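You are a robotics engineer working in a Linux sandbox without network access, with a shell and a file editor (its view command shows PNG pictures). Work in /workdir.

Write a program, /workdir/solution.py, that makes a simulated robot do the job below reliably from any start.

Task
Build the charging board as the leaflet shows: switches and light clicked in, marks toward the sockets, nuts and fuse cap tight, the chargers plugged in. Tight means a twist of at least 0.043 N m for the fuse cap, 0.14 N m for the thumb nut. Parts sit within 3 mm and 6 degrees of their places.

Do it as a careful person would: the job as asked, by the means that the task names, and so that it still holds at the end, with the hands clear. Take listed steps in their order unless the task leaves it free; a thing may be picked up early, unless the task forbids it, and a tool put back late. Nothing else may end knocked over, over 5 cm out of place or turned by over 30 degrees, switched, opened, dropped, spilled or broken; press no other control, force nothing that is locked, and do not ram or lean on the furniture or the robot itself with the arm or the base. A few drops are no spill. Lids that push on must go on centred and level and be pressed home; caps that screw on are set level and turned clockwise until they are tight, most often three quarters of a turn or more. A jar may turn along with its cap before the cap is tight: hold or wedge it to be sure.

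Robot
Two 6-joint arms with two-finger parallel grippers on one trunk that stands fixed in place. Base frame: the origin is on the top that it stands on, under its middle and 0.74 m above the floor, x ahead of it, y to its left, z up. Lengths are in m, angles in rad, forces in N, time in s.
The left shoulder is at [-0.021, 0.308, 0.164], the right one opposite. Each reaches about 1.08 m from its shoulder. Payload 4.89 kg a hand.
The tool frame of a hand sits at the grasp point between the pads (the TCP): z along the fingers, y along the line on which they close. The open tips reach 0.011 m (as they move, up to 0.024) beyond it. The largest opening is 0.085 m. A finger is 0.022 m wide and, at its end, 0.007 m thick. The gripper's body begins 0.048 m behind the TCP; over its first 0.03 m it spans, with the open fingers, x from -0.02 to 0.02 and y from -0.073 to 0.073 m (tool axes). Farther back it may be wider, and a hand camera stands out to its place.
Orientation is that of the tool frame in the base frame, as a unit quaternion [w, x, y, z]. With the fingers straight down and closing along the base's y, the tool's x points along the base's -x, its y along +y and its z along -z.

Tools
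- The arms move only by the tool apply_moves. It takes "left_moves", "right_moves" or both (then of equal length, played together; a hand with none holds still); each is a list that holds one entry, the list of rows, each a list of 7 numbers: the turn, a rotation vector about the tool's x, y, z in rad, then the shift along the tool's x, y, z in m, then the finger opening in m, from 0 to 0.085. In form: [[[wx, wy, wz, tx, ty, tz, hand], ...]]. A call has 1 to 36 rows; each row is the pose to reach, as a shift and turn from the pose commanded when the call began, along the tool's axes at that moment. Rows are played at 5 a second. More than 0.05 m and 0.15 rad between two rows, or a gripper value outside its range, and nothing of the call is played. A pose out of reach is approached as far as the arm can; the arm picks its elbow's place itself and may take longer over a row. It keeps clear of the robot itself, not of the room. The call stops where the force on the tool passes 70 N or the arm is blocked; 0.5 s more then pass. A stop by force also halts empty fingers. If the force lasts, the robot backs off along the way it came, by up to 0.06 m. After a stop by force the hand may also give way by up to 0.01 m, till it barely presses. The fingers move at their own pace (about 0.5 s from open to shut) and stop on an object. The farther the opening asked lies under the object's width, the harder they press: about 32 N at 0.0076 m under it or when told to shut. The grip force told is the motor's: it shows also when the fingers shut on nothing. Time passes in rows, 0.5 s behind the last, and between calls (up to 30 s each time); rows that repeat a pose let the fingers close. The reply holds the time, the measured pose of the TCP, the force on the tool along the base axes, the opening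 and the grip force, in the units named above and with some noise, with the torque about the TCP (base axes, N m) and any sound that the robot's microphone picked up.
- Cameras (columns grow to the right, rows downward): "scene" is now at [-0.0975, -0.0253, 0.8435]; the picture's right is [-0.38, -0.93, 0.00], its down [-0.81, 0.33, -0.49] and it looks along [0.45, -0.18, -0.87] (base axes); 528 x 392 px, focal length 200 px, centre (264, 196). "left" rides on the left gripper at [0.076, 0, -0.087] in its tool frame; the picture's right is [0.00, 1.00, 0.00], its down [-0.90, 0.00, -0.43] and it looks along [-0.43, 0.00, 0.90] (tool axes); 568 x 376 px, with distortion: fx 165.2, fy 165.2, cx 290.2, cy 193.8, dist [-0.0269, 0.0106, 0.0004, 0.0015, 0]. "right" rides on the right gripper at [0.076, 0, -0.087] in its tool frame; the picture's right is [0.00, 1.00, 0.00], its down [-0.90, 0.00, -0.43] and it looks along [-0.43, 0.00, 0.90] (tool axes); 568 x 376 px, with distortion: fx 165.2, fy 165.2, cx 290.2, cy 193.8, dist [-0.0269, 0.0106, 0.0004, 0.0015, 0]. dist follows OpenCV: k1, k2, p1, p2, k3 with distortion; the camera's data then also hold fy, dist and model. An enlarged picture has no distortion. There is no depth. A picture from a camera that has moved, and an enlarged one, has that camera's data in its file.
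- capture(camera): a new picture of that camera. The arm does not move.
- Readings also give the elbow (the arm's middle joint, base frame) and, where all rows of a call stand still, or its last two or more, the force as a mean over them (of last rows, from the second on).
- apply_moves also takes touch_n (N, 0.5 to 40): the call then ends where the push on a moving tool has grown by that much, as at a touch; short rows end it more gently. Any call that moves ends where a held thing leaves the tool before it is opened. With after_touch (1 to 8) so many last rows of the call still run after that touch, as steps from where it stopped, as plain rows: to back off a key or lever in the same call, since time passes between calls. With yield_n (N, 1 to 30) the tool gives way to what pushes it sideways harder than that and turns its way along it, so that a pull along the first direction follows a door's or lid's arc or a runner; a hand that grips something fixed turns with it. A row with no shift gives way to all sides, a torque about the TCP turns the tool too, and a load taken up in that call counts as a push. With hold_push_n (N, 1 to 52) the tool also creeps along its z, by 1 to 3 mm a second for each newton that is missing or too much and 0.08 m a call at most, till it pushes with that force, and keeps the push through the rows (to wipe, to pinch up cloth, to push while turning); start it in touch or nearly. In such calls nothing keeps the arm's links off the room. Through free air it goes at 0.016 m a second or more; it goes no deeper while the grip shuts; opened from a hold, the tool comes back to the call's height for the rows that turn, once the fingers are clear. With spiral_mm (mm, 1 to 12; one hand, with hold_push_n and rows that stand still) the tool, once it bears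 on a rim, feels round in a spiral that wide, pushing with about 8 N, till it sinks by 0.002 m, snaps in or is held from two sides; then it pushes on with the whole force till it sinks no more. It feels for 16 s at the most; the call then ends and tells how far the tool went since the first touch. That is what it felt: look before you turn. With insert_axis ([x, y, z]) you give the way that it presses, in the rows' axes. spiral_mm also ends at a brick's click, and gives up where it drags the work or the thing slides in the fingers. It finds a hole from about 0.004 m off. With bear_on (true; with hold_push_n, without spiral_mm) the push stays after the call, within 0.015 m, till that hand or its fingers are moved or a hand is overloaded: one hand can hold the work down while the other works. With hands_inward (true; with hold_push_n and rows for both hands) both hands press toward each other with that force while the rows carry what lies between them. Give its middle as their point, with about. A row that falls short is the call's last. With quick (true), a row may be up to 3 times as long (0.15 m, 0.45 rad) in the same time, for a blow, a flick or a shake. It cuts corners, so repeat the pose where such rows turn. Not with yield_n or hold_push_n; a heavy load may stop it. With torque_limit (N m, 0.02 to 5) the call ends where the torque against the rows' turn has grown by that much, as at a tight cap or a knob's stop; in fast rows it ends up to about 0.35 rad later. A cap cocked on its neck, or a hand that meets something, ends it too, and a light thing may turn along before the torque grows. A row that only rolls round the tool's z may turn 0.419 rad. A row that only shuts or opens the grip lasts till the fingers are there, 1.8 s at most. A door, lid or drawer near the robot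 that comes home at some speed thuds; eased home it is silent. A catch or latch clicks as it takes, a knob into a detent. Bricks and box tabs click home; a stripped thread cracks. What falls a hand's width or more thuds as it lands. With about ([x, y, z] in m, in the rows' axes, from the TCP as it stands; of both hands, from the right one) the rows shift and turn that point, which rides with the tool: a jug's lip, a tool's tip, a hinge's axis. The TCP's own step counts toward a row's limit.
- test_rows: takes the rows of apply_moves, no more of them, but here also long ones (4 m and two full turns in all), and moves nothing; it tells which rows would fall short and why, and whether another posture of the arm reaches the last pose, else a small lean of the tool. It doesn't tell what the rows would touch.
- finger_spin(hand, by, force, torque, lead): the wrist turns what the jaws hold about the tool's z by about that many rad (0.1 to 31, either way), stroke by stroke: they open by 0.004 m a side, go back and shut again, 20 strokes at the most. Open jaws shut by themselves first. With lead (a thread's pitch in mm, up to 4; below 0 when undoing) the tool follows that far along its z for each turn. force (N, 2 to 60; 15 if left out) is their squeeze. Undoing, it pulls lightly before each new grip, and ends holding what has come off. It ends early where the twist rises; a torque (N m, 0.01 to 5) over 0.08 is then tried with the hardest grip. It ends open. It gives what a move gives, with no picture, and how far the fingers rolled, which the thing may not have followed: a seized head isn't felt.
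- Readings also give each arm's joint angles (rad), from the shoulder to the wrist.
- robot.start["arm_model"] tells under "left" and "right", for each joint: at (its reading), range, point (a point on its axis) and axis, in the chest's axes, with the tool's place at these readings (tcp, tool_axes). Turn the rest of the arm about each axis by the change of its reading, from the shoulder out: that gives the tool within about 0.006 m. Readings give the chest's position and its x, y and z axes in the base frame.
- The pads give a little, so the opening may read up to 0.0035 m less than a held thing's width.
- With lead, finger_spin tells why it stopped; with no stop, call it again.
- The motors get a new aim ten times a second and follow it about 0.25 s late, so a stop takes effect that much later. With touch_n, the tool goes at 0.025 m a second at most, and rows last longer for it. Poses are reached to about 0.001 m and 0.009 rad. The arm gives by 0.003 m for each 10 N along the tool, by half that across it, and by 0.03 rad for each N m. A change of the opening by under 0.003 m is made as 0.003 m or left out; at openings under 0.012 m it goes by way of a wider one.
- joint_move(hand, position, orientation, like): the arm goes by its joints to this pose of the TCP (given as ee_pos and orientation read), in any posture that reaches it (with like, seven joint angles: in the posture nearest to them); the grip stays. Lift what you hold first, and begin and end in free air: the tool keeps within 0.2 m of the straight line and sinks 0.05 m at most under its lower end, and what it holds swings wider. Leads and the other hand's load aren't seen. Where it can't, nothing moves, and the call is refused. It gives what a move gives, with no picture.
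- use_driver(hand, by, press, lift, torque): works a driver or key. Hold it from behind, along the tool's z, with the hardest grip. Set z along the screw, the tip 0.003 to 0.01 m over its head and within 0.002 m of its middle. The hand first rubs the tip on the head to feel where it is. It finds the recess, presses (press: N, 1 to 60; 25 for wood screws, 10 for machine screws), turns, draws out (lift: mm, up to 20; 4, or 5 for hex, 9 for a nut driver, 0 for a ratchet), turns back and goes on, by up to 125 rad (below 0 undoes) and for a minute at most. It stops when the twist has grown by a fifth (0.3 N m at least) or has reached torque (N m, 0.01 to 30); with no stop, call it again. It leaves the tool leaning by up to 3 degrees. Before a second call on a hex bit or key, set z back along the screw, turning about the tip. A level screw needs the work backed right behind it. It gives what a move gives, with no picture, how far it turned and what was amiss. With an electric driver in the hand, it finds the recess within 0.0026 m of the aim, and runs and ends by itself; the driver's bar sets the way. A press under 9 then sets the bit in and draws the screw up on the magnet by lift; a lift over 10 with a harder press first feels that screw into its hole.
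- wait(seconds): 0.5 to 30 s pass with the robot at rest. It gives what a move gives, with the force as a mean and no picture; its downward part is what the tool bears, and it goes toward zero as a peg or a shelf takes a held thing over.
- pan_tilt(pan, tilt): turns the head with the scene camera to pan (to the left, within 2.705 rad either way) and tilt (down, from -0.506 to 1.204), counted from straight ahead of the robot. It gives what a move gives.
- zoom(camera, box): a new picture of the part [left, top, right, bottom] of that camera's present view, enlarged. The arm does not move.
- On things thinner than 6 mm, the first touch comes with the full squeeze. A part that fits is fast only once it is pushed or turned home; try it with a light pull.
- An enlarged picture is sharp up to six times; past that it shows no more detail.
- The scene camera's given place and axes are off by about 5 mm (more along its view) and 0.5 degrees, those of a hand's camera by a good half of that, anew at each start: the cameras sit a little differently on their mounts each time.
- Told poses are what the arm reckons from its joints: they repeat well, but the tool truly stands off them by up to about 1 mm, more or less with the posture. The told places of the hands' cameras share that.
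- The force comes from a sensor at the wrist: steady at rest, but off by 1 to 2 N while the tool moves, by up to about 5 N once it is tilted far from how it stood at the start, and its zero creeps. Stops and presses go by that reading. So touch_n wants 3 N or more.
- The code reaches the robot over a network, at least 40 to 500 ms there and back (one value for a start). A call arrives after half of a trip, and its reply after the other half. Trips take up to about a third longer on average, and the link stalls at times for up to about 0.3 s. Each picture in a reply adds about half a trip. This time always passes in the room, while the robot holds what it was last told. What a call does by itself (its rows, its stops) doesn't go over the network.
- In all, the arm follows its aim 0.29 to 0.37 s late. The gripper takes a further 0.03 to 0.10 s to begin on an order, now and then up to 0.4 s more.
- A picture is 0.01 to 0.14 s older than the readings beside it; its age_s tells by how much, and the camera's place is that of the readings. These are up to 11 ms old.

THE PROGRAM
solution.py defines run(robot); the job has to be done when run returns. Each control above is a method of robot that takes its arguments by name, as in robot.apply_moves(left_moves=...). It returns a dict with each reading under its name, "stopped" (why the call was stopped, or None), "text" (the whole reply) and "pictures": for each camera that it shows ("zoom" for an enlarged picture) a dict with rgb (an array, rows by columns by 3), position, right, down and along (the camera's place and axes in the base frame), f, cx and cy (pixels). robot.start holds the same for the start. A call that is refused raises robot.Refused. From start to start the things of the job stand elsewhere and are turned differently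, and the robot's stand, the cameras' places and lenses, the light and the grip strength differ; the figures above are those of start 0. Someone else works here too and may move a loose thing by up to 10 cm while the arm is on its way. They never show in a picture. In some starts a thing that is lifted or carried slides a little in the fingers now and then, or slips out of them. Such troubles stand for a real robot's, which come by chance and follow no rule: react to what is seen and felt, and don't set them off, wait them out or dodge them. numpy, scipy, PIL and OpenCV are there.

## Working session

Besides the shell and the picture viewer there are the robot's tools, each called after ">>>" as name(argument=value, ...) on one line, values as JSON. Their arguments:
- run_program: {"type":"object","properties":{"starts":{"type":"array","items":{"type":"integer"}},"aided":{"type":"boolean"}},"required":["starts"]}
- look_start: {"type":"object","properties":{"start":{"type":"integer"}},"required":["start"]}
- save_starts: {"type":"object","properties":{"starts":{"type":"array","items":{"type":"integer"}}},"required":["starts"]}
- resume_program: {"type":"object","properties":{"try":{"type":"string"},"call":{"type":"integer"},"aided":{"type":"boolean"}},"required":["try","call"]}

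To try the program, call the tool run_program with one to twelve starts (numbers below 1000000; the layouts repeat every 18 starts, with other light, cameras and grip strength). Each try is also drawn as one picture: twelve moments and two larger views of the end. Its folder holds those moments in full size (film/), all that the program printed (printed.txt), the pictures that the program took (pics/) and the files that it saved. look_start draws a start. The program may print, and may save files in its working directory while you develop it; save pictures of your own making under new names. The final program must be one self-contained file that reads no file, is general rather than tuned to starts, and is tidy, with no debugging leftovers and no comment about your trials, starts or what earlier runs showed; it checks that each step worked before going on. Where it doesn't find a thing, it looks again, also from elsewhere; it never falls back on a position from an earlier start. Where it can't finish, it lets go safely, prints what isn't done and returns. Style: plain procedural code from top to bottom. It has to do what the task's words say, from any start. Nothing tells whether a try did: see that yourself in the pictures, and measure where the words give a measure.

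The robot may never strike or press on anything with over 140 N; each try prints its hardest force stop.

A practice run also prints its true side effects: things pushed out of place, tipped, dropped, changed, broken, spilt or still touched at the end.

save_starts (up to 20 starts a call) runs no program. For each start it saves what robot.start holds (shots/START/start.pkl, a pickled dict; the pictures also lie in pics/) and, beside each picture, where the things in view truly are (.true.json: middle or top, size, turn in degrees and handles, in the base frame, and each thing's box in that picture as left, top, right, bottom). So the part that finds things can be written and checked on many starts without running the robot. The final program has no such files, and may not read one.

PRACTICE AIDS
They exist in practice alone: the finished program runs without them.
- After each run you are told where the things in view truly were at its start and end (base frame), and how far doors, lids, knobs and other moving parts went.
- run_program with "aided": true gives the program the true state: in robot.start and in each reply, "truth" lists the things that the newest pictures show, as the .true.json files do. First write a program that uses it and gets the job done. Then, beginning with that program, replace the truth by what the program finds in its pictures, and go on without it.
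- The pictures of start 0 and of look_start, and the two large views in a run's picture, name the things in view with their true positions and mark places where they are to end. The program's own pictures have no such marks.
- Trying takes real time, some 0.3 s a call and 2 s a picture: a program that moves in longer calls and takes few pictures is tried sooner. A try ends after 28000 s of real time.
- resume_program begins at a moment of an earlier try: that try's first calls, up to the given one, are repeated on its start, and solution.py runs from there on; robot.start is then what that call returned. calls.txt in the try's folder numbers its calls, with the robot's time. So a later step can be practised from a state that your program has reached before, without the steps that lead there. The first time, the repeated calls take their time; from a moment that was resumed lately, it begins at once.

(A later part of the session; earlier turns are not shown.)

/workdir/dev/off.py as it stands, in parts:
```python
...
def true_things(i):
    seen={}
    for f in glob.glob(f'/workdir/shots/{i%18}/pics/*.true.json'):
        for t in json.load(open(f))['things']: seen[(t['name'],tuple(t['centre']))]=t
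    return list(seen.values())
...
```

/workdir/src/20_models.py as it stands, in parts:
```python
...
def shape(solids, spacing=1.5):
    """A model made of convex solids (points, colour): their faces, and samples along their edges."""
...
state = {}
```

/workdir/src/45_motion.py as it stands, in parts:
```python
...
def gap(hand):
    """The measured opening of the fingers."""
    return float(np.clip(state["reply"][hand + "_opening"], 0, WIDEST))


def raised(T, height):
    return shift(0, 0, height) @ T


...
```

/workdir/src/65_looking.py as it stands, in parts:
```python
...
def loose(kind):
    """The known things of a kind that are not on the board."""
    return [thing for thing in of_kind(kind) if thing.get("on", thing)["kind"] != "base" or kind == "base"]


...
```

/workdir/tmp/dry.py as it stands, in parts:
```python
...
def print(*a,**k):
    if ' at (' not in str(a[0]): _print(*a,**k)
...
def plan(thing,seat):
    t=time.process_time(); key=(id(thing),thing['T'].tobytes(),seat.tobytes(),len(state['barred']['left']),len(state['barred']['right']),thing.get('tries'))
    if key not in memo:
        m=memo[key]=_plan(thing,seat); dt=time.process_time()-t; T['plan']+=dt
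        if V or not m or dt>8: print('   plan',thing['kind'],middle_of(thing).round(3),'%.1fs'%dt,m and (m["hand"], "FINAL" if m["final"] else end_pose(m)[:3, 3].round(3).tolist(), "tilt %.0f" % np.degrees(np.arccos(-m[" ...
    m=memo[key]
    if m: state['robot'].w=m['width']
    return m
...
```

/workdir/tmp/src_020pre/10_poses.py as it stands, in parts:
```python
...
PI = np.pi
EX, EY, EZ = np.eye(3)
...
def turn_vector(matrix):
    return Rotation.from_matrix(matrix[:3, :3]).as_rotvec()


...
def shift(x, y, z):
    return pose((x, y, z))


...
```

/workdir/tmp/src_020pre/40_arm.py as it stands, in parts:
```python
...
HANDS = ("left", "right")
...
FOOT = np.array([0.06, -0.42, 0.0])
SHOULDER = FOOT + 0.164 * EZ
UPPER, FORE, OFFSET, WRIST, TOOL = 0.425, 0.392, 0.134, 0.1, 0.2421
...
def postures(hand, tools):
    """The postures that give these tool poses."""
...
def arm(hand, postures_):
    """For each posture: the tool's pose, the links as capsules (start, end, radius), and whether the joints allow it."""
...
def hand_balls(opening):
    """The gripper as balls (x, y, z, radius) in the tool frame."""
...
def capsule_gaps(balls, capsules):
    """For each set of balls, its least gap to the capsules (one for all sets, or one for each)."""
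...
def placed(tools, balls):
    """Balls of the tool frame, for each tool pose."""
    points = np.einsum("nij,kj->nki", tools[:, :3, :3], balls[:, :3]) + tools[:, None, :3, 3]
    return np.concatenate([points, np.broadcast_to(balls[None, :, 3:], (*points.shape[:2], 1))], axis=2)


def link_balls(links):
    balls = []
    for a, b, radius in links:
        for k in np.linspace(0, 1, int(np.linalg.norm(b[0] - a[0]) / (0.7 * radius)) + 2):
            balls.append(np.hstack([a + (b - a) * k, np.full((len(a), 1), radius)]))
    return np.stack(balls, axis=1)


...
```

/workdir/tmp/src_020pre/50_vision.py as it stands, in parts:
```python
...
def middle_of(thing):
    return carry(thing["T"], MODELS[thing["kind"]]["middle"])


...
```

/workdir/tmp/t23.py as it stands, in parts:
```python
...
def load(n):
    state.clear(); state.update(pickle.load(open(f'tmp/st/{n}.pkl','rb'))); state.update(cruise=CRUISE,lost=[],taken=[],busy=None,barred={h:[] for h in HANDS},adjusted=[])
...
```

```bash
cd /workdir; export OMP_NUM_THREADS=1 OPENBLAS_NUM_THREADS=1; cat > tmp/t33.py <<'EOF'
exec(open('/workdir/dev/off.py').read())
from collections import Counter
B=pickle.load(open('tmp/probe.pkl','rb'))
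foot=arm('right',np.zeros(6))[1][:1]
HB=hand_balls(0.085)
for hand in ('left','right',):
 for why in sorted({b['why'] for b in B if b['hand']==hand}):
  print('==',hand,why)
  L=sorted([b for b in B if b['hand']==hand and b['why']==why],key=lambda b:b['T'][2,3])
  for b in L[::max(1,len(L)//28)]:
    T=b['T']; f=placed(T[None],HB); u=b['u']
    P=postures(hand,T) if hand=='right' else np.array([[-2.2,0.5,0.4,0,PI/2,0]]); links=arm('right',P)[1]
    out=[]
    for i in range(3):
        g=np.array([capsule_gaps(f[:,k:k+1],links[i:i+1])[0] for k in range(f.shape[1])]); k=g.argmin()
        out.append('%3.0f %-16s z%3.0f'%(g.min()*1e3,(HB[k,:3]*1e3).round(),f[0,k,2]*1e3))
    lb=link_balls(arm(hand,postures(hand,T))[1][6:]); gw=[capsule_gaps(lb,links[i:i+1])[0] for i in range(3)]
    print('z %3.0f r %3.0f o %2.0f '%(T[2,3]*1e3,b['r']*1e3,b['opening']*1e3),' | '.join(out),(np.array(gw)*1e3).round())
EOF
python tmp/t33.py
```

```text
== left the arm would meet the other arm
z  15 r 105 o 85   13 [ 82.   0. -98.] z137 |  13 [ 82.   0. -98.] z137 |  68 [ 82.   0. -98.] z137 [ 78.  83. 128.]
z  18 r 142 o 40   13 [ 82.   0. -98.] z137 |  24 [ 82.   0. -98.] z137 |  94 [ 82.   0. -98.] z137 [ 79.  94. 158.]
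z  21 r 189 o 40   75 [  7.  68. -37.] z 79 |   3 [ 82.   0. -98.] z135 |  25 [ 82.   0. -98.] z135 [145.  59.  75.]
z  23 r 203 o 66  104 [-41.   0. -95.] z116 |   9 [ -7.  66. -87.] z128 |  29 [ -7.  66. -87.] z128 [132.  44.  60.]
z  26 r 139 o 10   25 [-41.   0. -95.] z125 |   0 [ -41.    0. -112.] z142 |  30 [ -41.    0. -112.] z142 [47. 21. 41.]
z  29 r 122 o 66    7 [-41.   0. -95.] z120 |  18 [ -41.    0. -112.] z136 |  82 [ -41.    0. -112.] z136 [36. 37. 72.]
z  32 r 166 o 40   14 [ 82.   0. -98.] z141 |  11 [ 82.   0. -98.] z141 |  64 [ 82.   0. -98.] z141 [ 79.  75. 108.]
z  35 r 181 o 66   16 [ 82.   0. -98.] z122 |  15 [ 82.   0. -98.] z122 |  28 [  7. -66. -87.] z138 [74. 46. 61.]
z  37 r 148 o 66   36 [-41.   0. -95.] z135 |  19 [ -7.  66. -87.] z133 |  29 [ -7.  66. -87.] z133 [64. 39. 56.]
z  39 r 218 o 66   86 [  7. -68. -37.] z 70 |  17 [ -7. -66. -87.] z118 |  29 [ -7. -66. -87.] z118 [112.  29.  35.]
z  42 r 179 o 85   58 [-41.   0. -95.] z137 |  18 [ -7.  66. -87.] z136 |  29 [ -7.  66. -87.] z136 [79. 44. 56.]
z  46 r 221 o 85   81 [ 82.   0. -98.] z149 |  18 [ 82.   0. -98.] z149 |  28 [ 82.   0. -98.] z149 [148.  65.  80.]
z  47 r 144 o 85   12 [ 82.   0. -98.] z132 |  23 [ 82.   0. -98.] z132 |  89 [ 82.   0. -98.] z132 [ 65.  79. 144.]
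z  49 r 134 o 40    6 [ 82.   0. -98.] z166 |  25 [ 82.   0. -98.] z166 | 109 [ 82.   0. -98.] z166 [ 78.  95. 164.]
z  63 r 118 o 85   25 [-41.   0. -95.] z155 |  24 [-41.   0. -95.] z155 |  81 [ -41.    0. -112.] z171 [ 48.  54. 103.]
z  74 r 187 o 85  100 [-11.  50.  11.] z 86 |  18 [ -7.  68. -37.] z135 |  31 [ -7.  68. -37.] z135 [134.  89.  96.]
z  80 r 142 o 10   17 [  7. -68. -37.] z136 |  11 [ -7. -68. -37.] z138 |  59 [ -7. -68. -37.] z138 [84. 78. 97.]
z  86 r 123 o 10    7 [-41.   0. -95.] z185 |  43 [-41.   0. -95.] z185 | 138 [ -7.  67. -53.] z138 [ 37.  72. 151.]
z  93 r 214 o 40  106 [ 11. -50.  11.] z120 |  16 [-11. -50.  11.] z126 |  30 [-11. -50.  11.] z126 [208. 114. 132.]
z  99 r  85 o 40   10 [-11. -42.  11.] z106 |  29 [-41.   0. -95.] z198 |  91 [-41.   0. -95.] z198 [ 59.  71. 121.]
z 106 r 169 o 40   26 [  7. -66. -70.] z169 |   3 [ -7. -66. -87.] z182 |  35 [ -7. -66. -87.] z182 [66. 44. 13.]
z 111 r 124 o 85   14 [ 11. -50.  11.] z136 |  36 [ -4. -52.   1.] z135 | 105 [ -7. -68. -37.] z167 [116. 127. 176.]
z 120 r  94 o 66    9 [ 82.   0. -98.] z232 |   3 [ 11. -50.  11.] z138 |  38 [ 11. -50.  11.] z138 [ 67.  80. 123.]
z 124 r 125 o 66   -0 [-41.   0. -95.] z212 |  46 [-41.   0. -95.] z212 | 145 [-41.   0. -95.] z212 [ 34.  80. 152.]
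z 135 r  99 o 10   24 [ 11. -42.  11.] z152 |  12 [ 11. -50.  11.] z156 |  61 [ 11. -50.  11.] z156 [ 92. 109. 156.]
z 137 r 139 o 40   16 [ -7. -68. -37.] z194 |  30 [ -7. -68. -37.] z194 | 101 [ -7. -66. -70.] z223 [100. 107. 121.]
z 139 r 130 o 85   19 [-11.  50.  11.] z156 |  24 [-4. 52.  1.]    z165 |  82 [  7.  68. -37.] z203 [113. 126. 155.]
z 149 r 135 o 40   19 [ -7.  68. -37.] z208 |  25 [ 4. 52.  1.]    z165 |  80 [  7.  68. -37.] z204 [108. 116. 122.]
z 152 r 149 o 40   55 [-41.   0. -95.] z251 |  23 [ -7.  68. -37.] z187 |  32 [ -7.  68. -37.] z187 [95. 82. 49.]
z 153 r 117 o 66   16 [-41.   0. -95.] z249 |  36 [-41.   0. -95.] z249 |  80 [-41.   0. -95.] z249 [ 53.  78. 102.]
z 159 r 109 o 40    6 [-41.   0. -95.] z250 |  44 [-41.   0. -95.] z250 | 111 [ -41.    0. -112.] z267 [ 44.  84. 118.]
z 164 r 134 o 10   22 [ 11. -50.  11.] z183 |  27 [-11. -50.  11.] z171 |  74 [ -7. -68. -37.] z214 [128. 128. 129.]
z 169 r 134 o 10    9 [  7. -68. -37.] z218 |  37 [ -4. -52.   1.] z179 | 113 [ -7. -68. -37.] z220 [ 97. 129. 164.]
z 175 r 202 o 10   69 [  7. -68. -37.] z200 |  28 [ -7. -68. -37.] z198 |  27 [ -7. -66. -87.] z247 [126. 100.  28.]
z 193 r  88 o 40   16 [-11. -42.  11.] z206 |  21 [-11.  42.  11.] z166 |  51 [ -41.    0. -112.] z298 [90. 99. 71.]
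== left the arm would meet the robot's body
z  16 r  95 o 40   25 [-11. -42.  11.] z 11 |  23 [-41.   0. -95.] z114 |  35 [ -7.  66. -87.] z 91 [82. 41. 51.]
z  17 r 150 o 40   40 [-11. -50.  11.] z 37 |  77 [ -7. -68. -37.] z 83 | 127 [ -7. -67. -53.] z 94 [138. 142. 171.]
z  18 r 151 o 10   33 [  7. -68. -37.] z 79 |  79 [ -7. -67. -53.] z 95 | 155 [ -7. -68. -37.] z 81 [105. 128. 205.]
z  20 r 118 o 40   20 [-41.   0. -95.] z121 |  39 [ -41.    0. -112.] z137 | 109 [ -7.  66. -87.] z 89 [ 52.  59. 115.]
z  21 r 177 o 66   41 [  7. -68. -37.] z 44 |  67 [  7. -66. -87.] z 91 | 121 [  7. -66. -87.] z 91 [63. 68. 96.]
z  21 r 164 o 40   33 [ -7.  68. -37.] z 51 |  74 [ -7.  66. -87.] z 99 | 151 [ -7.  66. -87.] z 99 [ 61.  86. 155.]
z  22 r 165 o 85   39 [ -7.  68. -37.] z 72 |  62 [ -7.  66. -87.] z120 | 111 [  7.  66. -87.] z119 [ 92.  97. 145.]
z  23 r 166 o 85   28 [  7.  68. -37.] z 64 |  67 [  7.  66. -87.] z110 | 149 [  7.  66. -87.] z110 [ 71.  89. 149.]
z  24 r 152 o 85   36 [ -7. -68. -37.] z 85 |  80 [ -7. -68. -37.] z 85 | 157 [ -7. -68. -37.] z 85 [112. 132. 203.]
z  26 r 114 o 66   24 [-11. -50.  11.] z 12 |  50 [-41.   0. -95.] z126 | 116 [-41.   0. -95.] z126 [ 73.  85. 147.]
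z  29 r 175 o 85   38 [ -7.  68. -37.] z 72 |  52 [  7.  66. -87.] z121 | 100 [  7.  66. -87.] z121 [ 82.  82. 120.]
z  30 r 169 o 40   37 [ -7.  68. -37.] z 76 |  60 [ -7.  66. -87.] z121 | 107 [  7.  66. -87.] z116 [ 95.  94. 128.]
z  30 r 155 o 85   37 [ -7. -68. -37.] z 92 |  65 [ -7. -66. -70.] z121 | 123 [ -7. -66. -87.] z135 [108. 107. 140.]
z  30 r 158 o 10   33 [ -7.  68. -37.] z 63 |  52 [ -7.  66. -87.] z106 |  86 [ -7.  66. -87.] z106 [ 85.  76. 100.]
z  30 r 110 o 85   35 [11. 42. 11.]    z 47 |  57 [ 82.   0. -98.] z147 | 113 [ 82.   0. -98.] z147 [112. 126. 181.]
z  31 r 154 o 85   40 [-11.  50.  11.] z 42 |  68 [ -7.  67. -53.] z 98 | 112 [  7.  66. -70.] z105 [118. 118. 152.]
z  32 r 140 o 10   36 [-11. -50.  11.] z 59 |  88 [ -7. -68. -37.] z106 | 178 [ -7. -68. -37.] z106 [125. 144. 212.]
z  32 r 183 o 10   41 [  7. -68. -37.] z 63 |  89 [ -7. -66. -87.] z114 | 191 [ -7. -66. -87.] z114 [ 76. 117. 222.]
z  32 r 171 o 10   34 [ -7. -68. -37.] z 72 |  76 [ -7. -66. -87.] z119 | 165 [ -7. -66. -87.] z119 [ 80. 106. 185.]
z  35 r 121 o 40   40 [ 11. -42.  11.] z 54 |  34 [  7. -68. -37.] z 95 |  47 [  7. -68. -37.] z 95 [120.  99. 111.]
z  36 r 111 o 66   29 [ 11. -42.  11.] z 24 |  52 [ 82.   0. -98.] z158 | 133 [ 82.   0. -98.] z158 [101. 123. 195.]
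z  37 r 118 o 40   37 [-11. -42.  11.] z 55 |  45 [-41.   0. -95.] z124 |  72 [-41.   0. -95.] z124 [91. 77. 96.]
z  37 r 149 o 40   36 [-11. -50.  11.] z 51 |  68 [ -7. -68. -37.] z101 | 142 [ -7. -68. -37.] z101 [116. 128. 186.]
z  38 r 139 o 10   36 [11. 50. 11.]    z 72 |  63 [  7.  68. -37.] z113 | 104 [ 82.   0. -98.] z121 [147. 140. 156.]
z  39 r 173 o 66   40 [  7. -68. -37.] z 63 |  58 [  7. -66. -87.] z111 | 118 [  7. -66. -87.] z111 [ 58.  69. 106.]
z  40 r 153 o 10   26 [ -7.  68. -37.] z 94 |  65 [  7.  67. -53.] z111 | 145 [  7.  68. -37.] z 96 [ 89. 113. 192.]
z  40 r 114 o 85   38 [-11.  42.  11.] z 47 |  75 [-41.   0. -95.] z139 | 125 [ -7.  68. -37.] z 89 [ 92. 110. 179.]
z  41 r 206 o 10   94 [-11. -50.  11.] z 61 | 131 [ -7. -68. -37.] z107 | 213 [ -7. -68. -37.] z107 [180. 205. 284.]
z  42 r 145 o 40   38 [ 11. -50.  11.] z 68 |  76 [  7. -68. -37.] z106 | 135 [ -7. -68. -37.] z 98 [143. 154. 204.]
z  42 r 168 o 10   29 [  7. -68. -37.] z 75 |  59 [  7. -66. -87.] z123 | 138 [ -7. -66. -87.] z120 [ 63.  83. 142.]
z  43 r 144 o 85   32 [-11. -50.  11.] z 61 |  39 [ -7. -67. -53.] z124 |  64 [-41.   0. -95.] z116 [113.  71.  81.]
z  43 r 146 o 66   36 [ 11. -50.  11.] z 65 |  55 [ -7. -68. -37.] z115 | 106 [ -7. -68. -37.] z115 [133. 134. 167.]
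z  44 r 131 o 85   38 [-11. -50.  11.] z 44 |  77 [-41.   0. -95.] z147 | 161 [-41.   0. -95.] z147 [ 85. 112. 197.]
z  47 r 146 o 66   26 [  7.  68. -37.] z107 |  57 [  7.  66. -70.] z137 | 107 [ 82.   0. -98.] z124 [ 90.  97. 148.]
z  47 r 161 o 40   26 [  7.  68. -37.] z 90 |  77 [  7.  66. -87.] z138 | 182 [  7.  66. -70.] z122 [ 72. 113. 217.]
z  49 r 130 o 10   37 [ 82.   0. -98.] z172 |  19 [ 82.   0. -98.] z172 |  50 [ 82.   0. -98.] z172 [ 97.  90. 116.]
z  52 r 156 o 10   18 [ -7. -68. -37.] z 93 |  47 [ -7. -66. -87.] z142 | 135 [ -7. -66. -70.] z126 [ 58.  83. 164.]
z  58 r 125 o 66   37 [-41.   0. -95.] z143 |  51 [-41.   0. -95.] z143 | 121 [-41.   0. -95.] z143 [ 65.  80. 146.]
z  65 r 154 o 66   34 [  7.  68. -37.] z124 |  59 [  7.  68. -37.] z124 | 138 [  7.  68. -37.] z124 [108. 130. 205.]
z  85 r 198 o 10  122 [-11.  42.  11.] z 76 | 165 [-11.  42.  11.] z 76 | 243 [-11.  50.  11.] z 74 [194. 223. 307.]
== right the arm would meet the robot's body
z  16 r 150 o 10   56 [-11. -50.  11.] z  3 |  68 [-41.   0. -95.] z117 |  94 [ -7. -66. -87.] z 80 [85. 44. 39.]
z  20 r 190 o 66   64 [  7. -68. -37.] z 64 |  16 [ 82.   0. -98.] z143 |  30 [ 82.   0. -98.] z143 [106.  73.  65.]
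z  23 r 111 o 85   30 [-11.  42.  11.] z 40 |  68 [-41.   0. -95.] z109 |  86 [-41.   0. -95.] z109 [119. 107. 105.]
z  25 r 161 o 40   36 [ -7. -68. -37.] z 80 |  30 [ 82.   0. -98.] z125 |  46 [ 82.   0. -98.] z125 [86. 50. 44.]
z  26 r 154 o 40   39 [ -7. -68. -37.] z 87 |  55 [  7. -66. -70.] z110 |  81 [  7. -66. -87.] z123 [105.  71.  64.]
z  31 r 159 o 66   38 [  7.  68. -37.] z 86 |  22 [ -7.  66. -87.] z131 |  38 [ -7.  66. -87.] z131 [83. 46. 41.]
z  35 r 114 o 10   17 [ 82.   0. -98.] z162 |   8 [ 82.   0. -98.] z162 |  46 [  7.  66. -87.] z114 [88. 61. 60.]
z  38 r 126 o 10   51 [-11. -42.  11.] z 47 |  29 [ -7. -67. -53.] z103 |  39 [ -7. -67. -53.] z103 [104.  74.  81.]
z  42 r 151 o 40   38 [  4. -52.   1.] z 67 |  34 [ 82.   0. -98.] z150 |  48 [ 82.   0. -98.] z150 [122.  89.  97.]
z  43 r 162 o 66   36 [ -7.  68. -37.] z 99 |  46 [ -7.  66. -87.] z143 |  86 [ -7.  66. -87.] z143 [84. 46. 41.]
z  46 r 166 o 66   30 [ 82.   0. -98.] z162 |  23 [ 82.   0. -98.] z162 |  54 [  7.  66. -87.] z127 [84. 47. 42.]
z  48 r 128 o 85   41 [-11. -42.  11.] z 58 |  29 [ -7. -68. -37.] z101 |  42 [ -7. -67. -53.] z114 [109.  83.  89.]
z  53 r 155 o 85   35 [  7.  68. -37.] z111 |  31 [ -7.  66. -70.] z137 |  55 [ -7.  66. -87.] z152 [104.  73.  66.]
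z  65 r 135 o 66   20 [ -7.  68. -37.] z129 |  17 [ -7.  68. -37.] z129 |  54 [-41.   0. -95.] z151 [96. 69. 79.]
z  76 r  92 o 10   18 [11. 42. 11.]    z 79 |  24 [  7.  68. -37.] z104 |  39 [  7.  68. -37.] z104 [101.  81.  96.]
z  85 r 183 o 85   50 [  7. -68. -37.] z131 |  20 [ 82.   0. -98.] z171 |  33 [ 82.   0. -98.] z171 [97. 67. 60.]
z  89 r 214 o 40   82 [  7.  68. -37.] z135 |  29 [ -7.  68. -37.] z137 |  39 [ -7.  68. -37.] z137 [124.  88.  90.]
z  98 r 174 o 66   72 [ 82.   0. -98.] z207 |  24 [  7.  68. -37.] z162 |  36 [  7.  68. -37.] z162 [138. 107. 117.]
z 106 r 246 o 40  102 [  7.  66. -87.] z184 |  28 [ -7.  68. -37.] z143 |  39 [ -7.  68. -37.] z143 [131.  86.  98.]
z 116 r 109 o 40   14 [-11. -50.  11.] z113 |  16 [ -7. -68. -37.] z140 |  42 [ -7. -68. -37.] z140 [100.  88. 106.]
z 123 r 141 o 40   26 [ -7. -68. -37.] z176 |  10 [  7. -68. -37.] z171 |  45 [  7. -68. -37.] z171 [103.  90. 104.]
z 129 r 151 o 85   31 [ 82.   0. -98.] z245 |  22 [  7.  68. -37.] z153 |  38 [  7.  67. -53.] z168 [93. 78. 91.]
z 137 r 147 o 10   30 [ -7. -68. -37.] z198 |   2 [ 11. -50.  11.] z150 |  36 [ 11. -50.  11.] z150 [117.  93. 104.]
z 148 r 138 o 66   23 [ -4. -52.   1.] z169 |  23 [  7. -68. -37.] z201 |  71 [  7. -68. -37.] z201 [115. 108. 124.]
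z 158 r 141 o 10   27 [  4. -52.   1.] z180 |  12 [ 11. -50.  11.] z171 |  60 [ 11. -42.  11.] z168 [122. 105. 117.]
z 165 r 133 o 85   56 [-11. -42.  11.] z164 |  15 [-11. -50.  11.] z164 |  37 [-11. -50.  11.] z164 [131. 118. 131.]
z 179 r 129 o 40   25 [-11. -50.  11.] z207 |  17 [ 11. -50.  11.] z210 |  54 [ 11. -42.  11.] z205 [144. 129. 139.]
z 185 r 140 o 85   59 [-11.  42.  11.] z176 |  19 [-11. -50.  11.] z195 |  31 [-11. -50.  11.] z195 [153. 138. 147.]
z 191 r 126 o 40   22 [-11.  50.  11.] z215 |  25 [-11.  50.  11.] z215 |  79 [-11.  42.  11.] z211 [140. 131. 143.]
z 198 r 139 o 10   62 [ 11. -42.  11.] z172 |  24 [-11.  50.  11.] z217 |  27 [-11.  50.  11.] z217 [158. 140. 146.]
```

```bash
cd /workdir; grep -n "test_rows\|plan \|PRINT\|STEP" runs/019_start36/log.txt | cut -c1-330 | sed -n 1,90p
```

```text
2:[2] t=1.5 real=2 test_rows {'left_moves': 11}   every row is in reach
4:[4] t=5.3 real=6 test_rows {'right_moves': 25}   every row is in reach
15:    STEP 0 ('socket', (-60, 33, 18))
17:    PRINT socket at (-60, 33) mm
18:    plan socket [ 0.1635 -0.3414  0.015 ] 1.1s ('left', [0.14, -0.12, 0.0], 'tilt 29', 'up then 1', 'w 50 o 66 cost 7.2')
19:[14] t=11.8 real=124 test_rows {'left_moves': 12}   every row is in reach
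22:[17] t=50.2 real=131 test_rows {'left_moves': 15}   every row is in reach
25:[20] t=55.0 real=137 test_rows {'left_moves': 11}   every row is in reach
28:[23] t=59.2 real=142 test_rows {'left_moves': 12}   every row is in reach
32:[26] t=63.4 real=153 test_rows {'left_moves': 31}   every row is in reach
37:    plan socket [ 0.158 -0.352  0.015] 0.6s ('left', [0.14, -0.12, 0.0], 'tilt 29', 'up then 1', 'w 50 o 66 cost 2.1')
40:    PRINT   trouble: something is in the way at the socket
41:    plan socket [ 0.1993 -0.2006  0.015 ] 0.1s ('left', 'FINAL', 'tilt 0', 'up then 1', 'w 44 o 60 cost 9.8')
42:[32] t=78.2 real=172 test_rows {'left_moves': 14}   every row is in reach
46:    plan socket [ 0.1991 -0.1997  0.015 ] 0.1s ('left', 'FINAL', 'tilt 0', 'up then 1', 'w 44 o 60 cost 8.6')
51:[38] t=89.0 real=186 test_rows {'left_moves': 13}   every row is in reach
67:    STEP 1 ('socket', (0, 33, 18))
69:    PRINT socket at (0, 33) mm
70:    plan socket [ 0.0513 -0.14    0.015 ] 0.1s ('left', 'FINAL', 'tilt 0', 'up then 1', 'w 44 o 60 cost 13.2')
71:[49] t=108.1 real=222 test_rows {'left_moves': 22}   every row is in reach
75:    plan socket [ 0.0512 -0.138   0.015 ] 0.1s ('left', 'FINAL', 'tilt 0', 'up then 1', 'w 44 o 60 cost 11.4')
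80:    PRINT   trouble: the fingers missed the socket
81:    plan socket [0.4008 0.0761 0.015 ] 0.1s ('left', 'FINAL', 'tilt 0', 'up then 1', 'w 44 o 60 cost 12.2')
82:[56] t=124.2 real=240 test_rows {'left_moves': 23}   every row is in reach
86:    plan socket [0.4005 0.0759 0.015 ] 0.1s ('left', 'FINAL', 'tilt 0', 'up then 1', 'w 44 o 60 cost 10.5')
91:[62] t=136.9 real=257 test_rows {'left_moves': 19}   every row is in reach
107:    STEP 2 ('socket', (60, 33, 18))
109:    PRINT socket at (60, 33) mm
110:    plan socket [ 0.158 -0.352  0.015] 0.6s ('left', [0.18, -0.16, 0.0], 'tilt 29', 'up then 1', 'w 50 o 66 cost 3.2')
111:[73] t=157.9 real=305 test_rows {'left_moves': 15}   left hand would fall short: row 13, 14, 15 (row 13: the arm would meet the robot's body; short by 0.017 m and 0.0 rad; another posture of the arm reaches the last pose)
112:    PRINT   trouble: the left arm finds no way
113:    plan socket [ 0.0512 -0.138   0.015 ] 0.1s ('left', 'FINAL', 'tilt 0', 'up then 1', 'w 44 o 60 cost 13.9')
114:[74] t=157.9 real=305 test_rows {'left_moves': 22}   every row is in reach
120:    PRINT   trouble: the socket is not where it was seen
122:[79] t=168.5 real=317 test_rows {'left_moves': 14}   every row is in reach
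124:[81] t=172.8 real=323 test_rows {'right_moves': 2}   every row is in reach
135:    plan socket [ 0.0034 -0.2082  0.015 ] 0.1s ('left', 'FINAL', 'tilt 0', 'up then 1', 'w 44 o 60 cost 12.9')
136:[91] t=174.8 real=337 test_rows {'left_moves': 17}   every row is in reach
140:    plan socket [ 0.0034 -0.2081  0.015 ] 0.1s ('left', 'FINAL', 'tilt 0', 'up then 1', 'w 44 o 60 cost 13.1')
141:[94] t=184.7 real=344 test_rows {'left_moves': 17}   every row is in reach
145:    plan socket [ 0.0033 -0.2082  0.015 ] 0.1s ('left', 'FINAL', 'tilt 0', 'up then 1', 'w 44 o 60 cost 11.8')
150:[100] t=197.3 real=359 test_rows {'left_moves': 27}   every row is in reach
166:    STEP 3 ('socket', (120, 33, 18))
168:    PRINT socket at (120, 33) mm
169:    plan socket [ 0.158 -0.352  0.015] 0.6s ('left', [0.3, -0.56, 0.0], 'tilt 29', 'up then 1', 'w 50 o 66 cost 3.4')
170:[111] t=219.4 real=402 test_rows {'left_moves': 15}   left hand would fall short: row 13, 14, 15 (row 13: the arm would meet the robot's body; short by 0.019 m and 0.0 rad; another posture of the arm reaches the last pose)
171:    PRINT   trouble: the left arm finds no way
172:    plan socket [ 0.158 -0.352  0.015] 0.5s ('left', [0.34, -0.56, 0.0], 'tilt 46', 'up then 1', 'w 50 o 66 cost 5.2')
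173:[112] t=219.4 real=404 test_rows {'left_moves': 21}   left hand would fall short: row 19, 20, 21 (row 19: the arm would meet the robot's body; short by 0.017 m and 0.0 rad; another posture of the arm reaches the last pose)
174:    PRINT   trouble: the left arm finds no way
176:[114] t=223.5 real=407 test_rows {'left_moves': 14}   every row is in reach
178:[116] t=227.9 real=412 test_rows {'right_moves': 2}   every row is in reach
189:    plan socket [ 0.158 -0.352  0.015] 0.4s ('right', [0.18, -0.16, 0.0], 'tilt 46', 'up then 1', 'w 50 o 66 cost 12.7')
190:[126] t=229.8 real=429 test_rows {'right_moves': 34}   every row is in reach
193:[129] t=243.9 real=442 test_rows {'right_moves': 15}   every row is in reach
196:[132] t=248.9 real=448 test_rows {'right_moves': 15}   every row is in reach
199:[135] t=253.7 real=455 test_rows {'right_moves': 15}   every row is in reach
203:[138] t=258.4 real=465 test_rows {'right_moves': 19}   right hand would fall short: row 18, 19 (row 18: the arm would meet the robot's body; short by 0.009 m and 0.0 rad; another posture of the arm reaches the last pose)
204:    PRINT   trouble: the right arm finds no way
205:    plan socket [ 0.158 -0.352  0.015] 0.6s ('left', [0.3, -0.56, 0.0], 'tilt 29', 'up then 1', 'w 50 o 66 cost 7.3')
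206:[139] t=258.4 real=467 test_rows {'right_moves': 18}   every row is in reach
208:[141] t=266.6 real=472 test_rows {'left_moves': 18}   left hand would fall short: row 16, 17, 18 (row 16: the arm would meet the robot's body; short by 0.017 m and 0.0 rad; another posture of the arm reaches the last pose)
209:    PRINT   trouble: the left arm finds no way
210:    plan socket [ 0.158 -0.352  0.015] 0.5s ('left', [0.34, -0.56, 0.0], 'tilt 46', 'up then 1', 'w 50 o 66 cost 8.8')
211:[142] t=266.6 real=474 test_rows {'left_moves': 18}   left hand would fall short: row 16, 17, 18 (row 16: the arm would meet the robot's body; short by 0.016 m and 0.0 rad; another posture of the arm reaches the last pose)
212:    PRINT   trouble: the left arm finds no way
213:    PRINT FAILED ('socket', (120, 33, 18))
214:    STEP 4 ('main switch', (-112, -37, 18))
216:    PRINT main switch at (-112, -37) mm
217:    plan main switch [ 0.1014 -0.2264  0.017 ] 0.1s ('left', 'FINAL', 'tilt 0', 'up then 1', 'w 34 o 50 cost 17.0')
218:[143] t=266.6 real=475 test_rows {'left_moves': 17}   every row is in reach
222:    plan main switch [ 0.1018 -0.2272  0.017 ] 0.1s ('left', 'FINAL', 'tilt 0', 'up then 1', 'w 34 o 50 cost 11.8')
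227:[149] t=279.3 real=493 test_rows {'left_moves': 29}   every row is in reach
243:    STEP 5 ('small switch', (-60, -37, 18))
245:    PRINT small switch at (-60, -37) mm
246:    plan small switch [ 0.2617 -0.4003  0.011 ] 2.3s ('left', [0.18, -0.16, 0.011], 'tilt 0', 'up then 0', 'w 38 o 54 cost -0.8')
247:[160] t=301.6 real=531 test_rows {'right_moves': 5}   every row is in reach
249:[162] t=307.1 real=535 test_rows {'left_moves': 8}   every row is in reach
253:    plan small switch [ 0.2615 -0.3999  0.011 ] 2.4s ('left', [0.18, -0.16, 0.011], 'tilt 0', 'up then 0', 'w 38 o 54 cost -1.2')
258:[168] t=319.6 real=553 test_rows {'left_moves': 17}   every row is in reach
266:    plan small switch [ 0.1865 -0.1443  0.011 ] 1.1s ('left', [0.14, -0.12, 0.0], 'tilt 38', 'up then 1', 'w 38 o 54 cost 2.7')
267:[174] t=332.9 real=573 test_rows {'left_moves': 13}   every row is in reach
271:    plan small switch [ 0.1862 -0.1449  0.011 ] 1.1s ('left', [0.14, -0.12, 0.0], 'tilt 38', 'up then 1', 'w 38 o 54 cost 2.1')
276:[180] t=346.1 real=590 test_rows {'left_moves': 26}   every row is in reach
284:    plan small switch [ 0.14  -0.12   0.017] 0.1s ('left', 'FINAL', 'tilt 0', 'up then 1', 'w 38 o 54 cost 9.8')
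285:[186] t=361.2 real=611 test_rows {'left_moves': 15}   every row is in reach
289:    plan small switch [ 0.1396 -0.1202  0.017 ] 0.1s ('left', 'FINAL', 'tilt 0', 'up then 1', 'w 38 o 54 cost 9.0')
294:[192] t=372.4 real=626 test_rows {'left_moves': 15}   every row is in reach
310:    STEP 6 ('small switch', (0, -37, 18))
312:    PRINT small switch at (0, -37) mm
```

```bash
cd /workdir; export OMP_NUM_THREADS=1 OPENBLAS_NUM_THREADS=1; cat > tmp/t34.py <<'EOF'
exec(open('/workdir/dev/off.py').read())
from scipy.optimize import least_squares
B=pickle.load(open('tmp/probe.pkl','rb'))
HB=hand_balls(0.085); n=(len(HB)-6)//2
# groups
grp=np.zeros(len(HB),int)
one=np.array([0]*20+[0]*4+[0]*6+[1]*2+[1]*2+[2]*8+[3]*2); grp=np.r_[one,one,[3,3,4,4,5,5]]
F=placed(np.array([b['T'] for b in B]),HB)
P=np.array([postures('right',b['T'])[0] if b['hand']=='right' else [-2.2,0.5,0.4,0,PI/2,0] for b in B]); links=arm('right',P)[1]
W=np.array([link_balls(arm(b['hand'],postures(b['hand'],b['T']))[1][6:])[0][:10] for b in B])
def seg(F,a,b):
    axis,off=(b-a)[:,None],F[...,:3]-a[:,None]
    al=np.clip(np.sum(off*axis,2)/np.sum(axis*axis,2),0,1); return np.linalg.norm(off-al[...,None]*axis,axis=2)-F[...,3]
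D=[seg(F,a,b)-r for a,b,r in links[:3]]; DW=[seg(W,a,b)-r for a,b,r in links[:3]]
rad=np.hypot(F[...,0]-FOOT[0],F[...,1]-FOOT[1])
def gaps(x):
    z0,z1,R,c1,c2,c3=x[:6]; e=np.r_[0,x[6:11]][grp]
    base=np.hypot(rad,F[...,2]-np.clip(F[...,2],z0,z1))-F[...,3]-R
    G=np.stack([(base-e).min(1),(D[0]-c1-e).min(1),(D[1]-c2-e).min(1),(D[2]-c3-e).min(1),np.minimum(DW[2].min(1)-x[11],DW[1].min(1)-x[12])],1)
    return G
def res(x): return gaps(x).min(1)*1e3
x0=np.array([0.04,0.08,0.1,0.015,0.018,0.033,0,0,0,0,0,0.039,0.03])
s=least_squares(res,x0,loss='soft_l1',f_scale=2,x_scale=0.01); x=s.x
print((x*1e3).round(1)); r=res(x); print(np.percentile(r,[1,5,25,50,75,95,99]).round(1)); G=gaps(x)
for k in range(5):
  for h in HANDS:
    m=(G.argmin(1)==k)&np.array([b['hand']==h for b in B])
    if m.any(): print(k,h,m.sum(),np.percentile(r[m],[5,25,50,75,95]).round(1))
EOF
python tmp/t34.py
```

```text
[ 59.   49.2 100.2  17.6   8.8  35.4   1.3  -0.1   2.1  -6.2  -8.6  39.   30. ]
[-17.9  -8.1  -3.2   0.2   2.8   5.9  11.2]
0 left 84 [-6.4 -3.   0.3  3.8  6.3]
0 right 63 [-12.5  -4.8  -0.4   3.2   4.8]
1 left 80 [-8.2 -4.1 -1.8  1.6  5.5]
1 right 30 [-2.7  2.1  4.2  5.4  7.2]
2 left 10 [-5.6 -1.5 -0.3  2.6  3.6]
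2 right 17 [-6.7 -5.1  0.9  2.2  4.7]
3 left 37 [-7.1 -5.7 -4.2 -0.9  1.1]
3 right 82 [-3.5 -0.6  1.   2.2  4.2]
4 left 6 [-25.1 -22.7 -16.5  -8.5  -3.6]
4 right 13 [-1.3  0.6  1.7  2.8  7.3]
```

```bash
cd /workdir; export OMP_NUM_THREADS=1 OPENBLAS_NUM_THREADS=1; cat > tmp/t35.py <<'EOF'
exec(open('/workdir/dev/off.py').read())
from scipy.optimize import least_squares
B=pickle.load(open('tmp/probe.pkl','rb'))
T=np.array([b['T'] for b in B])
P=np.array([postures('right',b['T'])[0] if b['hand']=='right' else [-2.2,0.5,0.4,0,PI/2,0] for b in B]); links=arm('right',P)[1]
side=(links[1][1]-links[1][0])/0.118; upd=(links[2][1]-links[2][0])/UPPER
W=np.array([link_balls(arm(b['hand'],postures(b['hand'],b['T']))[1][6:])[0][:10] for b in B])
def seg(F,a,b):
    axis,off=(b-a)[:,None],F[...,:3]-a[:,None]
    al=np.clip(np.sum(off*axis,2)/(np.sum(axis*axis,2)+1e-12),0,1); return np.linalg.norm(off-al[...,None]*axis,axis=2)-F[...,3]
NP=4
def balls(x):
    p=x[10:10+3*NP].reshape(-1,3); s=x[10+3*NP:].reshape(-1,3)
    return np.vstack([np.c_[0*p[:,0],p],np.c_[0*p[:,0],-p[:,0],p[:,1:]],np.c_[s[:,0],0*s[:,0],s[:,1:]]])
def gaps(x):
    F=placed(T,balls(x)); o=0*side
    return np.stack([seg(F,FOOT+x[0]*EZ+o,FOOT+x[0]*EZ+o)-0.1,seg(F,FOOT+x[1]*EZ+o,FOOT+x[2]*EZ+o)-x[3],seg(F,SHOULDER+x[4]*side,SHOULDER+x[5]*side)-x[6],
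       seg(F,SHOULDER+x[7]*side+x[8]*upd,SHOULDER+x[7]*side+0.4*upd)-x[9]],1)
def res(x): 
    g=gaps(x).reshape(len(T),-1)*1e3; m=g.min(1); return m-soft*np.log(np.exp(-(g-m[:,None])/soft).sum(1))
x0=np.array([54,110,184,80,40,150,70,138,0,87, 46,2,12, 50,-15,14, 58,-40,18, 55,-75,20, 0,-100,50, 82,-98,16, 0,-150,45])*1e-3
rng=np.random.default_rng(0); best=None
for tr in range(8):
    x=(x0 if best is None else best.x)+rng.normal(size=len(x0))*0.004*(tr>0)
    for soft in (1.5,0.3):
        s=least_squares(res,x,loss='cauchy',f_scale=2*soft+0.5,x_scale=0.01,max_nfev=40); x=s.x
    if best is None or s.cost<best.cost: best=s
x=best.x; print((x[:10]*1e3).round(1)); print((balls(x)*1e3).round(1)); r=res(x); print(np.percentile(r,[1,5,25,50,75,95,99]).round(1)); G=gaps(x)
print(np.bincount(G.min(1).argmin(1)))
for k in range(4):
  for h in HANDS:
    m=(G.min(2).argmin(1)==k)&np.array([b['hand']==h for b in B])
    if m.any(): print(k,h,m.sum(),np.percentile(r[m],[5,25,50,75,95]).round(1))
EOF
time python tmp/t35.py
```

```text
[ 44.2 151.5 178.   84.4  60.6 130.   69.5 136.6 -12.1  83.8]
[[   0.    45.1    6.2    9.7]
 [   0.    35.8  -64.3   27.5]
 [   0.    66.9  -34.2   10.2]
 [   0.    57.5  -72.8   14.4]
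 [   0.   -45.1    6.2    9.7]
 [   0.   -35.8  -64.3   27.5]
 [   0.   -66.9  -34.2   10.2]
 [   0.   -57.5  -72.8   14.4]
 [ -28.4   -0.   -99.2   25.2]
 [  83.4    0.  -100.5   14.3]
 [ -41.9   -0.  -156.5   16.1]]
[-12.   -7.6  -2.1   0.    2.3   7.3  26.7]
[113   7  41  10 105   5  44  12  20  62   3]
0 left 83 [-6.3 -2.1  0.2  4.4  8.8]
0 right 67 [-10.9  -3.9   0.5   3.3   9.5]
1 left 88 [-10.5  -4.3  -1.3   0.3   4.4]
1 right 39 [-0.7  0.5  1.9  4.1 12.3]
2 left 8 [-3.6 -1.5  0.   1.2  3.1]
2 right 13 [-5.3 -3.8 -0.9  1.   4.1]
3 left 38 [-4.7 -2.2 -0.3  0.5  4.3]
3 right 86 [-2.7 -0.7  0.3  1.4  5.3]
real	0m33.283s
user	0m32.866s
sys	0m0.124s
```

```bash
cd /workdir; export OMP_NUM_THREADS=1 OPENBLAS_NUM_THREADS=1; sed -n 32,40p runs/019_start36/log.txt | cut -c1-420; sed -n 200,203p runs/019_start36/log.txt | cut -c1-300; cat > tmp/t36.py <<'EOF'
exec(open('/workdir/dev/off.py').read())
def G(T,o):
    f=placed(T[None],hand_balls(o))[0]; g=np.linalg.norm(f[:,:3]-FOOT-0.054*EZ,axis=1)-f[:,3]-0.1
    return round(g.min()*1e3,1),(hand_balls(o)[g.argmin(),:3]*1e3).round()
d=pickle.load(open('runs/019_start36/cp_3.pkl','rb')); state.update(d['state'])
state['barred']={h:[] for h in HANDS}
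t=loose('socket')[0]; print(gap('left'),middle_of(t),np.degrees(turn_vector(t['T'])))
for short in (0.019,0.017):
    m=plan(t,shift(0.12,0.033,0.018)); print(m['hand'],np.degrees(np.arccos(-m['pick'][2,2])),m['pick'][:3,3])
    for o in (0.085,0.066,0.045): print(o,G(raised(m['pick'],short),o),G(m['pick'],o))
    state['barred']['left'].append(postures('left',m['pick'])[0])
EOF
python tmp/t36.py
```

```text
[26] t=63.4 real=153 test_rows {'left_moves': 31}   every row is in reach
[27] t=71.8 real=161 apply_moves {'left_moves': 26} p=[ 0.1718 -0.3338  0.0996] F=[0.6, -0.5, -1.6] M=[-0.01, 0.17, -0.01] o=0.0664 g=0.0  
[28] t=73.2 real=163 apply_moves {'left_moves': 2} p=[ 0.1669 -0.337   0.0965] F=[0.7, -1.1, -1.5] M=[0.04, 0.17, -0.02] o=0.0664 g=0.1  
[29] t=73.2 real=164 zoom {'camera': 'left', 'box': [212, 103, 382, 215]}   
    inspect socket True at [ 0.158 -0.352  0.015] up [0. 0. 1.] moved [-0.65  0.86 -0.  ] rot [ 0.    0.   -0.21] sup 0.96
    plan socket [ 0.158 -0.352  0.015] 0.6s ('left', [0.14, -0.12, 0.0], 'tilt 29', 'up then 1', 'w 50 o 66 cost 2.1')
[30] t=76.7 real=169 apply_moves {'left_moves': 6, 'touch_n': 5.0} p=[ 0.1594 -0.3474  0.0901] F=[1.1, -1.0, -1.3] M=[0.05, 0.21, -0.04] o=0.0664 g=0.0  left hand out of reach, approached as far as the arm can: row 2 (row 2: the arm would meet the robot's body; short by 0.011 m and 0.0 rad)
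[31] t=78.2 real=171 apply_moves {'left_moves': 2} p=[ 0.1595 -0.3468  0.1296] F=[0.7, -1.5, -1.4] M=[0.12, 0.17, -0.04] o=0.0664 g=0.1  
    PRINT   trouble: something is in the way at the socket
[136] t=258.4 real=460 apply_moves {'right_moves': 14} p=[ 0.2794 -0.3292  0.164 ] F=[0.5, -0.6, -0.4] M=[0.07, 0.0, 0.05] o=0.0851 g=0.0  
[137] t=258.4 real=462 zoom {'camera': 'right', 'box': [206, 0, 568, 240]}   
    mount right [ 1.38 -1.16 -4.43] rot [-0.04  0.14 -0.26] scene [12.04  2.95 -1.61] rot [ 0.1   0.05 -0.34] base [ 364.34 -342.45   -0.  ] rot [  0.     0.   -45.07]
[138] t=258.4 real=465 test_rows {'right_moves': 19}   right hand would fall short: row 18, 19 (row 18: the arm would meet the robot's body; short by 0.009 m and 0.0 rad; another posture of the arm reaches the last pose)
0.0605 [ 0.158 -0.352  0.015] [  0.       0.     -28.7812]
left 28.647889756541154 [ 0.1605 -0.3476  0.0265]
0.085 (np.float64(-2.1), array([-11., -50.,  11.])) (np.float64(2.1), array([-11., -50.,  11.]))
0.066 (np.float64(-3.4), array([-11., -40.,  17.])) (np.float64(1.9), array([-11., -40.,  17.]))
0.045 (np.float64(-2.7), array([-11., -30.,  22.])) (np.float64(3.4), array([-11., -30.,  22.]))
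left 45.836623610465864 [ 0.1614 -0.3458  0.0257]
0.085 (np.float64(-1.0), array([11., 50., 11.])) (np.float64(2.3), array([11., 50., 11.]))
0.066 (np.float64(-4.1), array([11., 40., 17.])) (np.float64(0.1), array([11., 40., 17.]))
0.045 (np.float64(-4.6), array([11., 30., 22.])) (np.float64(0.1), array([11., 30., 22.]))
```

```bash
cd /workdir; export OMP_NUM_THREADS=1 OPENBLAS_NUM_THREADS=1; cat tmp/dry.py; cat > tmp/t37.py <<'EOF'
exec(open('/workdir/dev/off.py').read())
for i in range(18):
    out=[]
    for t in true_things(i):
        c=np.array(t['centre']); df=np.hypot(c[0]-0.06,abs(c[1])-0.42); dm=np.hypot(c[0],c[1])
        if df<0.19 or dm<0.15: out.append('%s (%.3f,%.3f) foot %.0f mast %.0f'%(t['name'],c[0],c[1],df*1e3,dm*1e3))
    print(i,len(true_things(i)),' | '.join(out))
EOF
python tmp/t37.py; ls tmp/st
```

```text
exec(open('/workdir/dev/off.py').read())
import os
cv2.setNumThreads(1)
V=os.environ.get('V')
class Fake:
    class Refused(Exception): pass
    def __init__(s): s.T=dict(state['tool']); s.o=dict(state['opening']); s.w=0; s.rows=0
    def reply(s):
        r={'text':'snap','stopped':None}
        for h in HANDS:
            x,y,z,w=Rotation.from_matrix(s.T[h][:3,:3]).as_quat(); r.update({h+'_ee_pos':s.T[h][:3,3],h+'_orientation':[w,x,y,z],h+'_opening':s.o[h]})
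        return r
    def apply_moves(s,**k):
        for h in HANDS:
            if h+'_moves' in k:
                row=np.array(k[h+'_moves'][0][-1]); s.T[h]=s.T[h]@pose(row[3:6],turn(row[:3])); s.o[h]=row[6] or s.w; s.rows+=len(k[h+'_moves'][0])+3
        return s.reply()
    def test_rows(s,**k): return s.reply()
    def finger_spin(s,**k): return dict(s.reply(),stopped='x',text='rose to the torque fingers rolled: 40.0')
inspect=lambda h,t:True
sight=lambda h,m:None
take=lambda *a:None
fit=lambda *a,**k:None
def standing_proud(h,t,seat): place(t,board()['T']@seat); return 0
support=lambda *a:1
survey=lambda:None
_print=print
def print(*a,**k):
    if ' at (' not in str(a[0]): _print(*a,**k)
def adjust_camera(h): state['adjusted'].append(h)
def search(kind): return bool(loose(kind))
_plan=plan
def plan(thing,seat):
    t=time.process_time(); key=(id(thing),thing['T'].tobytes(),seat.tobytes(),len(state['barred']['left']),len(state['barred']['right']),thing.get('tries'))
    if key not in memo:
        m=memo[key]=_plan(thing,seat); dt=time.process_time()-t; T['plan']+=dt
        if V or not m or dt>8: print('   plan',thing['kind'],middle_of(thing).round(3),'%.1fs'%dt,m and (m["hand"], "FINAL" if m["final"] else end_pose(m)[:3, 3].round(3).tolist(), "tilt %.0f" % np.degrees(np.arccos(-m["pick"][2, 2].clip(-1, 1))), "up then %.0f" % end_pose(m)[2, 2], "w %.0f o %.0f cost %.1f" % (m["width"] * 1e3, m["opening"] * 1e3, m["cost"])),flush=True)
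    m=memo[key]
    if m: state['robot'].w=m['width']
    return m
_travel=travel
def travel(h,g,*a):
    t=time.process_time()
    try: _travel(h,g,*a)
    finally:
        dt=time.process_time()-t; T['travel']+=dt
        if dt>6: print('   travel',h,g[:3,3].round(3),'%.1fs'%dt,flush=True)
_fw=find_way
def find_way(a,b,room,sp):
    t=time.process_time(); r=_fw(a,b,room,sp); dt=time.process_time()-t
    if dt>2 or (r is None and len(sp)>2):
        print('     way',a.round(2),b.round(2),(room(np.array([a,b]))*1e3).round(1),r and len(r),'%.1fs'%dt,'L',posture('left').round(2),'R',posture('right').round(2),flush=True)
        if dt>5 and os.environ.get('STOP'): pickle.dump(dict(state={k:v for k,v in state.items() if k!='robot'},a=a,b=b),open('tmp/st/way.pkl','wb')); sys.exit()
    return r
_take_up=take_up
def take_up(thing,move,seat):
    if move is None:
        pickle.dump(dict(state={k:v for k,v in state.items() if k!='robot'},thing=thing,seat=seat),open(f'tmp/st/fail_{n}_{thing["kind"].replace(" ","")}.pkl','wb')); raise EOFError('no plan')
    m=_take_up(thing,move,seat); T['picks']+=1; T[m['hand']]+=1; return m
for n in map(int,sys.argv[1:]):
    state.clear(); state.update(pickle.load(open(f'tmp/st/{n}.pkl','rb'))); state.update(cruise=CRUISE,lost=[],taken=[],gone=[],busy=None,barred={h:[] for h in HANDS},adjusted=[]); state['fuse in stand']=True
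    for t in of_kind('fuse cap'): t['T']=shift(*t['T'][:2,3],0)
    state['robot']=Fake(); memo={}; T=dict(plan=0,travel=0,picks=0,left=0,right=0); print('layout',n,flush=True)
    for step in STEPS:
        try: ok=do_step(*step)
        except EOFError as e: ok=False; print('  ',e)
        if not ok:
            print('   FAILED',step,flush=True)
            for t in loose(step[0])[:1]: t['T']=board()['T']@shift(*MM*np.array(step[1])); t['on']=board()
    print('  done',{k:round(v) for k,v in T.items()},'rows s',state['robot'].rows/5,flush=True)
0 16 socket module (0.052,-0.138) foot 282 mast 147 | socket module (0.158,-0.352) foot 119 mast 386
1 16 socket module (0.243,-0.459) foot 187 mast 519 | socket module (0.002,-0.113) foot 312 mast 113 | socket module (0.119,-0.254) foot 176 mast 280 | thumb nut (0.225,-0.342) foot 183 mast 409
2 16 socket module (0.107,-0.055) foot 368 mast 120 | socket module (0.193,-0.415) foot 133 mast 458 | small switch (0.075,-0.297) foot 124 mast 306 | small switch (0.141,-0.327) foot 123 mast 356
3 16 socket module (0.157,-0.345) foot 123 mast 379 | socket module (0.095,-0.289) foot 136 mast 304 | main switch (0.102,-0.009) foot 413 mast 102 | fuse cap (0.248,-0.405) foot 189 mast 475
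4 16 socket module (-0.006,-0.287) foot 148 mast 287 | small switch (0.101,-0.252) foot 173 mast 271 | small switch (0.068,-0.061) foot 359 mast 91
5 16 socket module (0.092,-0.255) foot 168 mast 271 | socket module (0.204,-0.427) foot 144 mast 473 | small switch (0.108,-0.033) foot 390 mast 113
6 16 small switch (0.210,-0.458) foot 155 mast 504
7 16 socket module (0.222,-0.369) foot 170 mast 431 | socket module (0.073,-0.083) foot 337 mast 111
8 16 socket module (0.115,0.034) foot 390 mast 120 | small switch (0.131,-0.069) foot 358 mast 148 | small switch (0.007,0.118) foot 307 mast 118 | small switch (0.098,-0.267) foot 158 mast 284 | main switch (0.030,-0.107) foot 314 mast 111
9 16 thumb nut (0.027,0.109) foot 313 mast 112 | thumb nut (0.239,0.396) foot 181 mast 463 | fuse cap (0.171,0.300) foot 163 mast 345
10 16 socket module (0.134,0.024) foot 403 mast 136 | small switch (0.131,-0.284) foot 153 mast 313 | small switch (0.187,-0.374) foot 135 mast 418 | small switch (0.016,-0.264) foot 162 mast 264 | fuse cap (0.223,-0.495) foot 179 mast 543
11 16 socket module (0.163,-0.360) foot 119 mast 395 | socket module (0.078,-0.279) foot 142 mast 290 | small switch (0.072,-0.063) foot 357 mast 96 | small switch (-0.035,0.120) foot 315 mast 125
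12 16 socket module (-0.013,0.134) foot 295 mast 135 | socket module (0.088,0.254) foot 168 mast 269 | socket module (0.121,0.046) foot 379 mast 129 | small switch (-0.098,0.101) foot 356 mast 141 | small switch (0.105,-0.289) foot 139 mast 307 | thumb nut (0.189,-0.332) foot 156 mast 382
13 16 socket module (0.196,-0.365) foot 147 mast 414 | main switch (0.089,-0.038) foot 383 mast 97
14 16 thumb nut (0.035,0.087) foot 334 mast 94
15 16 socket module (0.223,-0.452) foot 166 mast 504 | main switch (0.097,0.029) foot 393 mast 101
16 16 socket module (0.196,0.425) foot 136 mast 468 | thumb nut (0.148,0.304) foot 146 mast 338
17 16 pilot light (0.018,0.120) foot 303 mast 121 | thumb nut (-0.001,0.256) foot 175 mast 256 | fuse cap (0.064,0.061) foot 359 mast 88
0.jpg
0.pkl
1.jpg
1.pkl
10.jpg
10.pkl
11.jpg
11.pkl
12.jpg
12.pkl
13.jpg
13.pkl
14.jpg
14.pkl
15.jpg
15.pkl
16.jpg
16.pkl
17.jpg
17.pkl
2.jpg
2.pkl
3.jpg
3.pkl
4.jpg
4.pkl
5.jpg
5.pkl
6.jpg
6.pkl
7.jpg
7.pkl
8.jpg
8.pkl
9.jpg
9.pkl
fail_11_blackcharger.pkl
fail_11_smallswitch.pkl
fail_12_fuse.pkl
fail_12_smallswitch.pkl
fail_14_mainswitch.pkl
fail_14_pilotlight.pkl
fail_14_smallswitch.pkl
fail_16_fuse.pkl
fail_2_smallswitch.pkl
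fail_3_socket.pkl
fail_5_blackcharger.pkl
fail_7_socket.pkl
way.pkl
```

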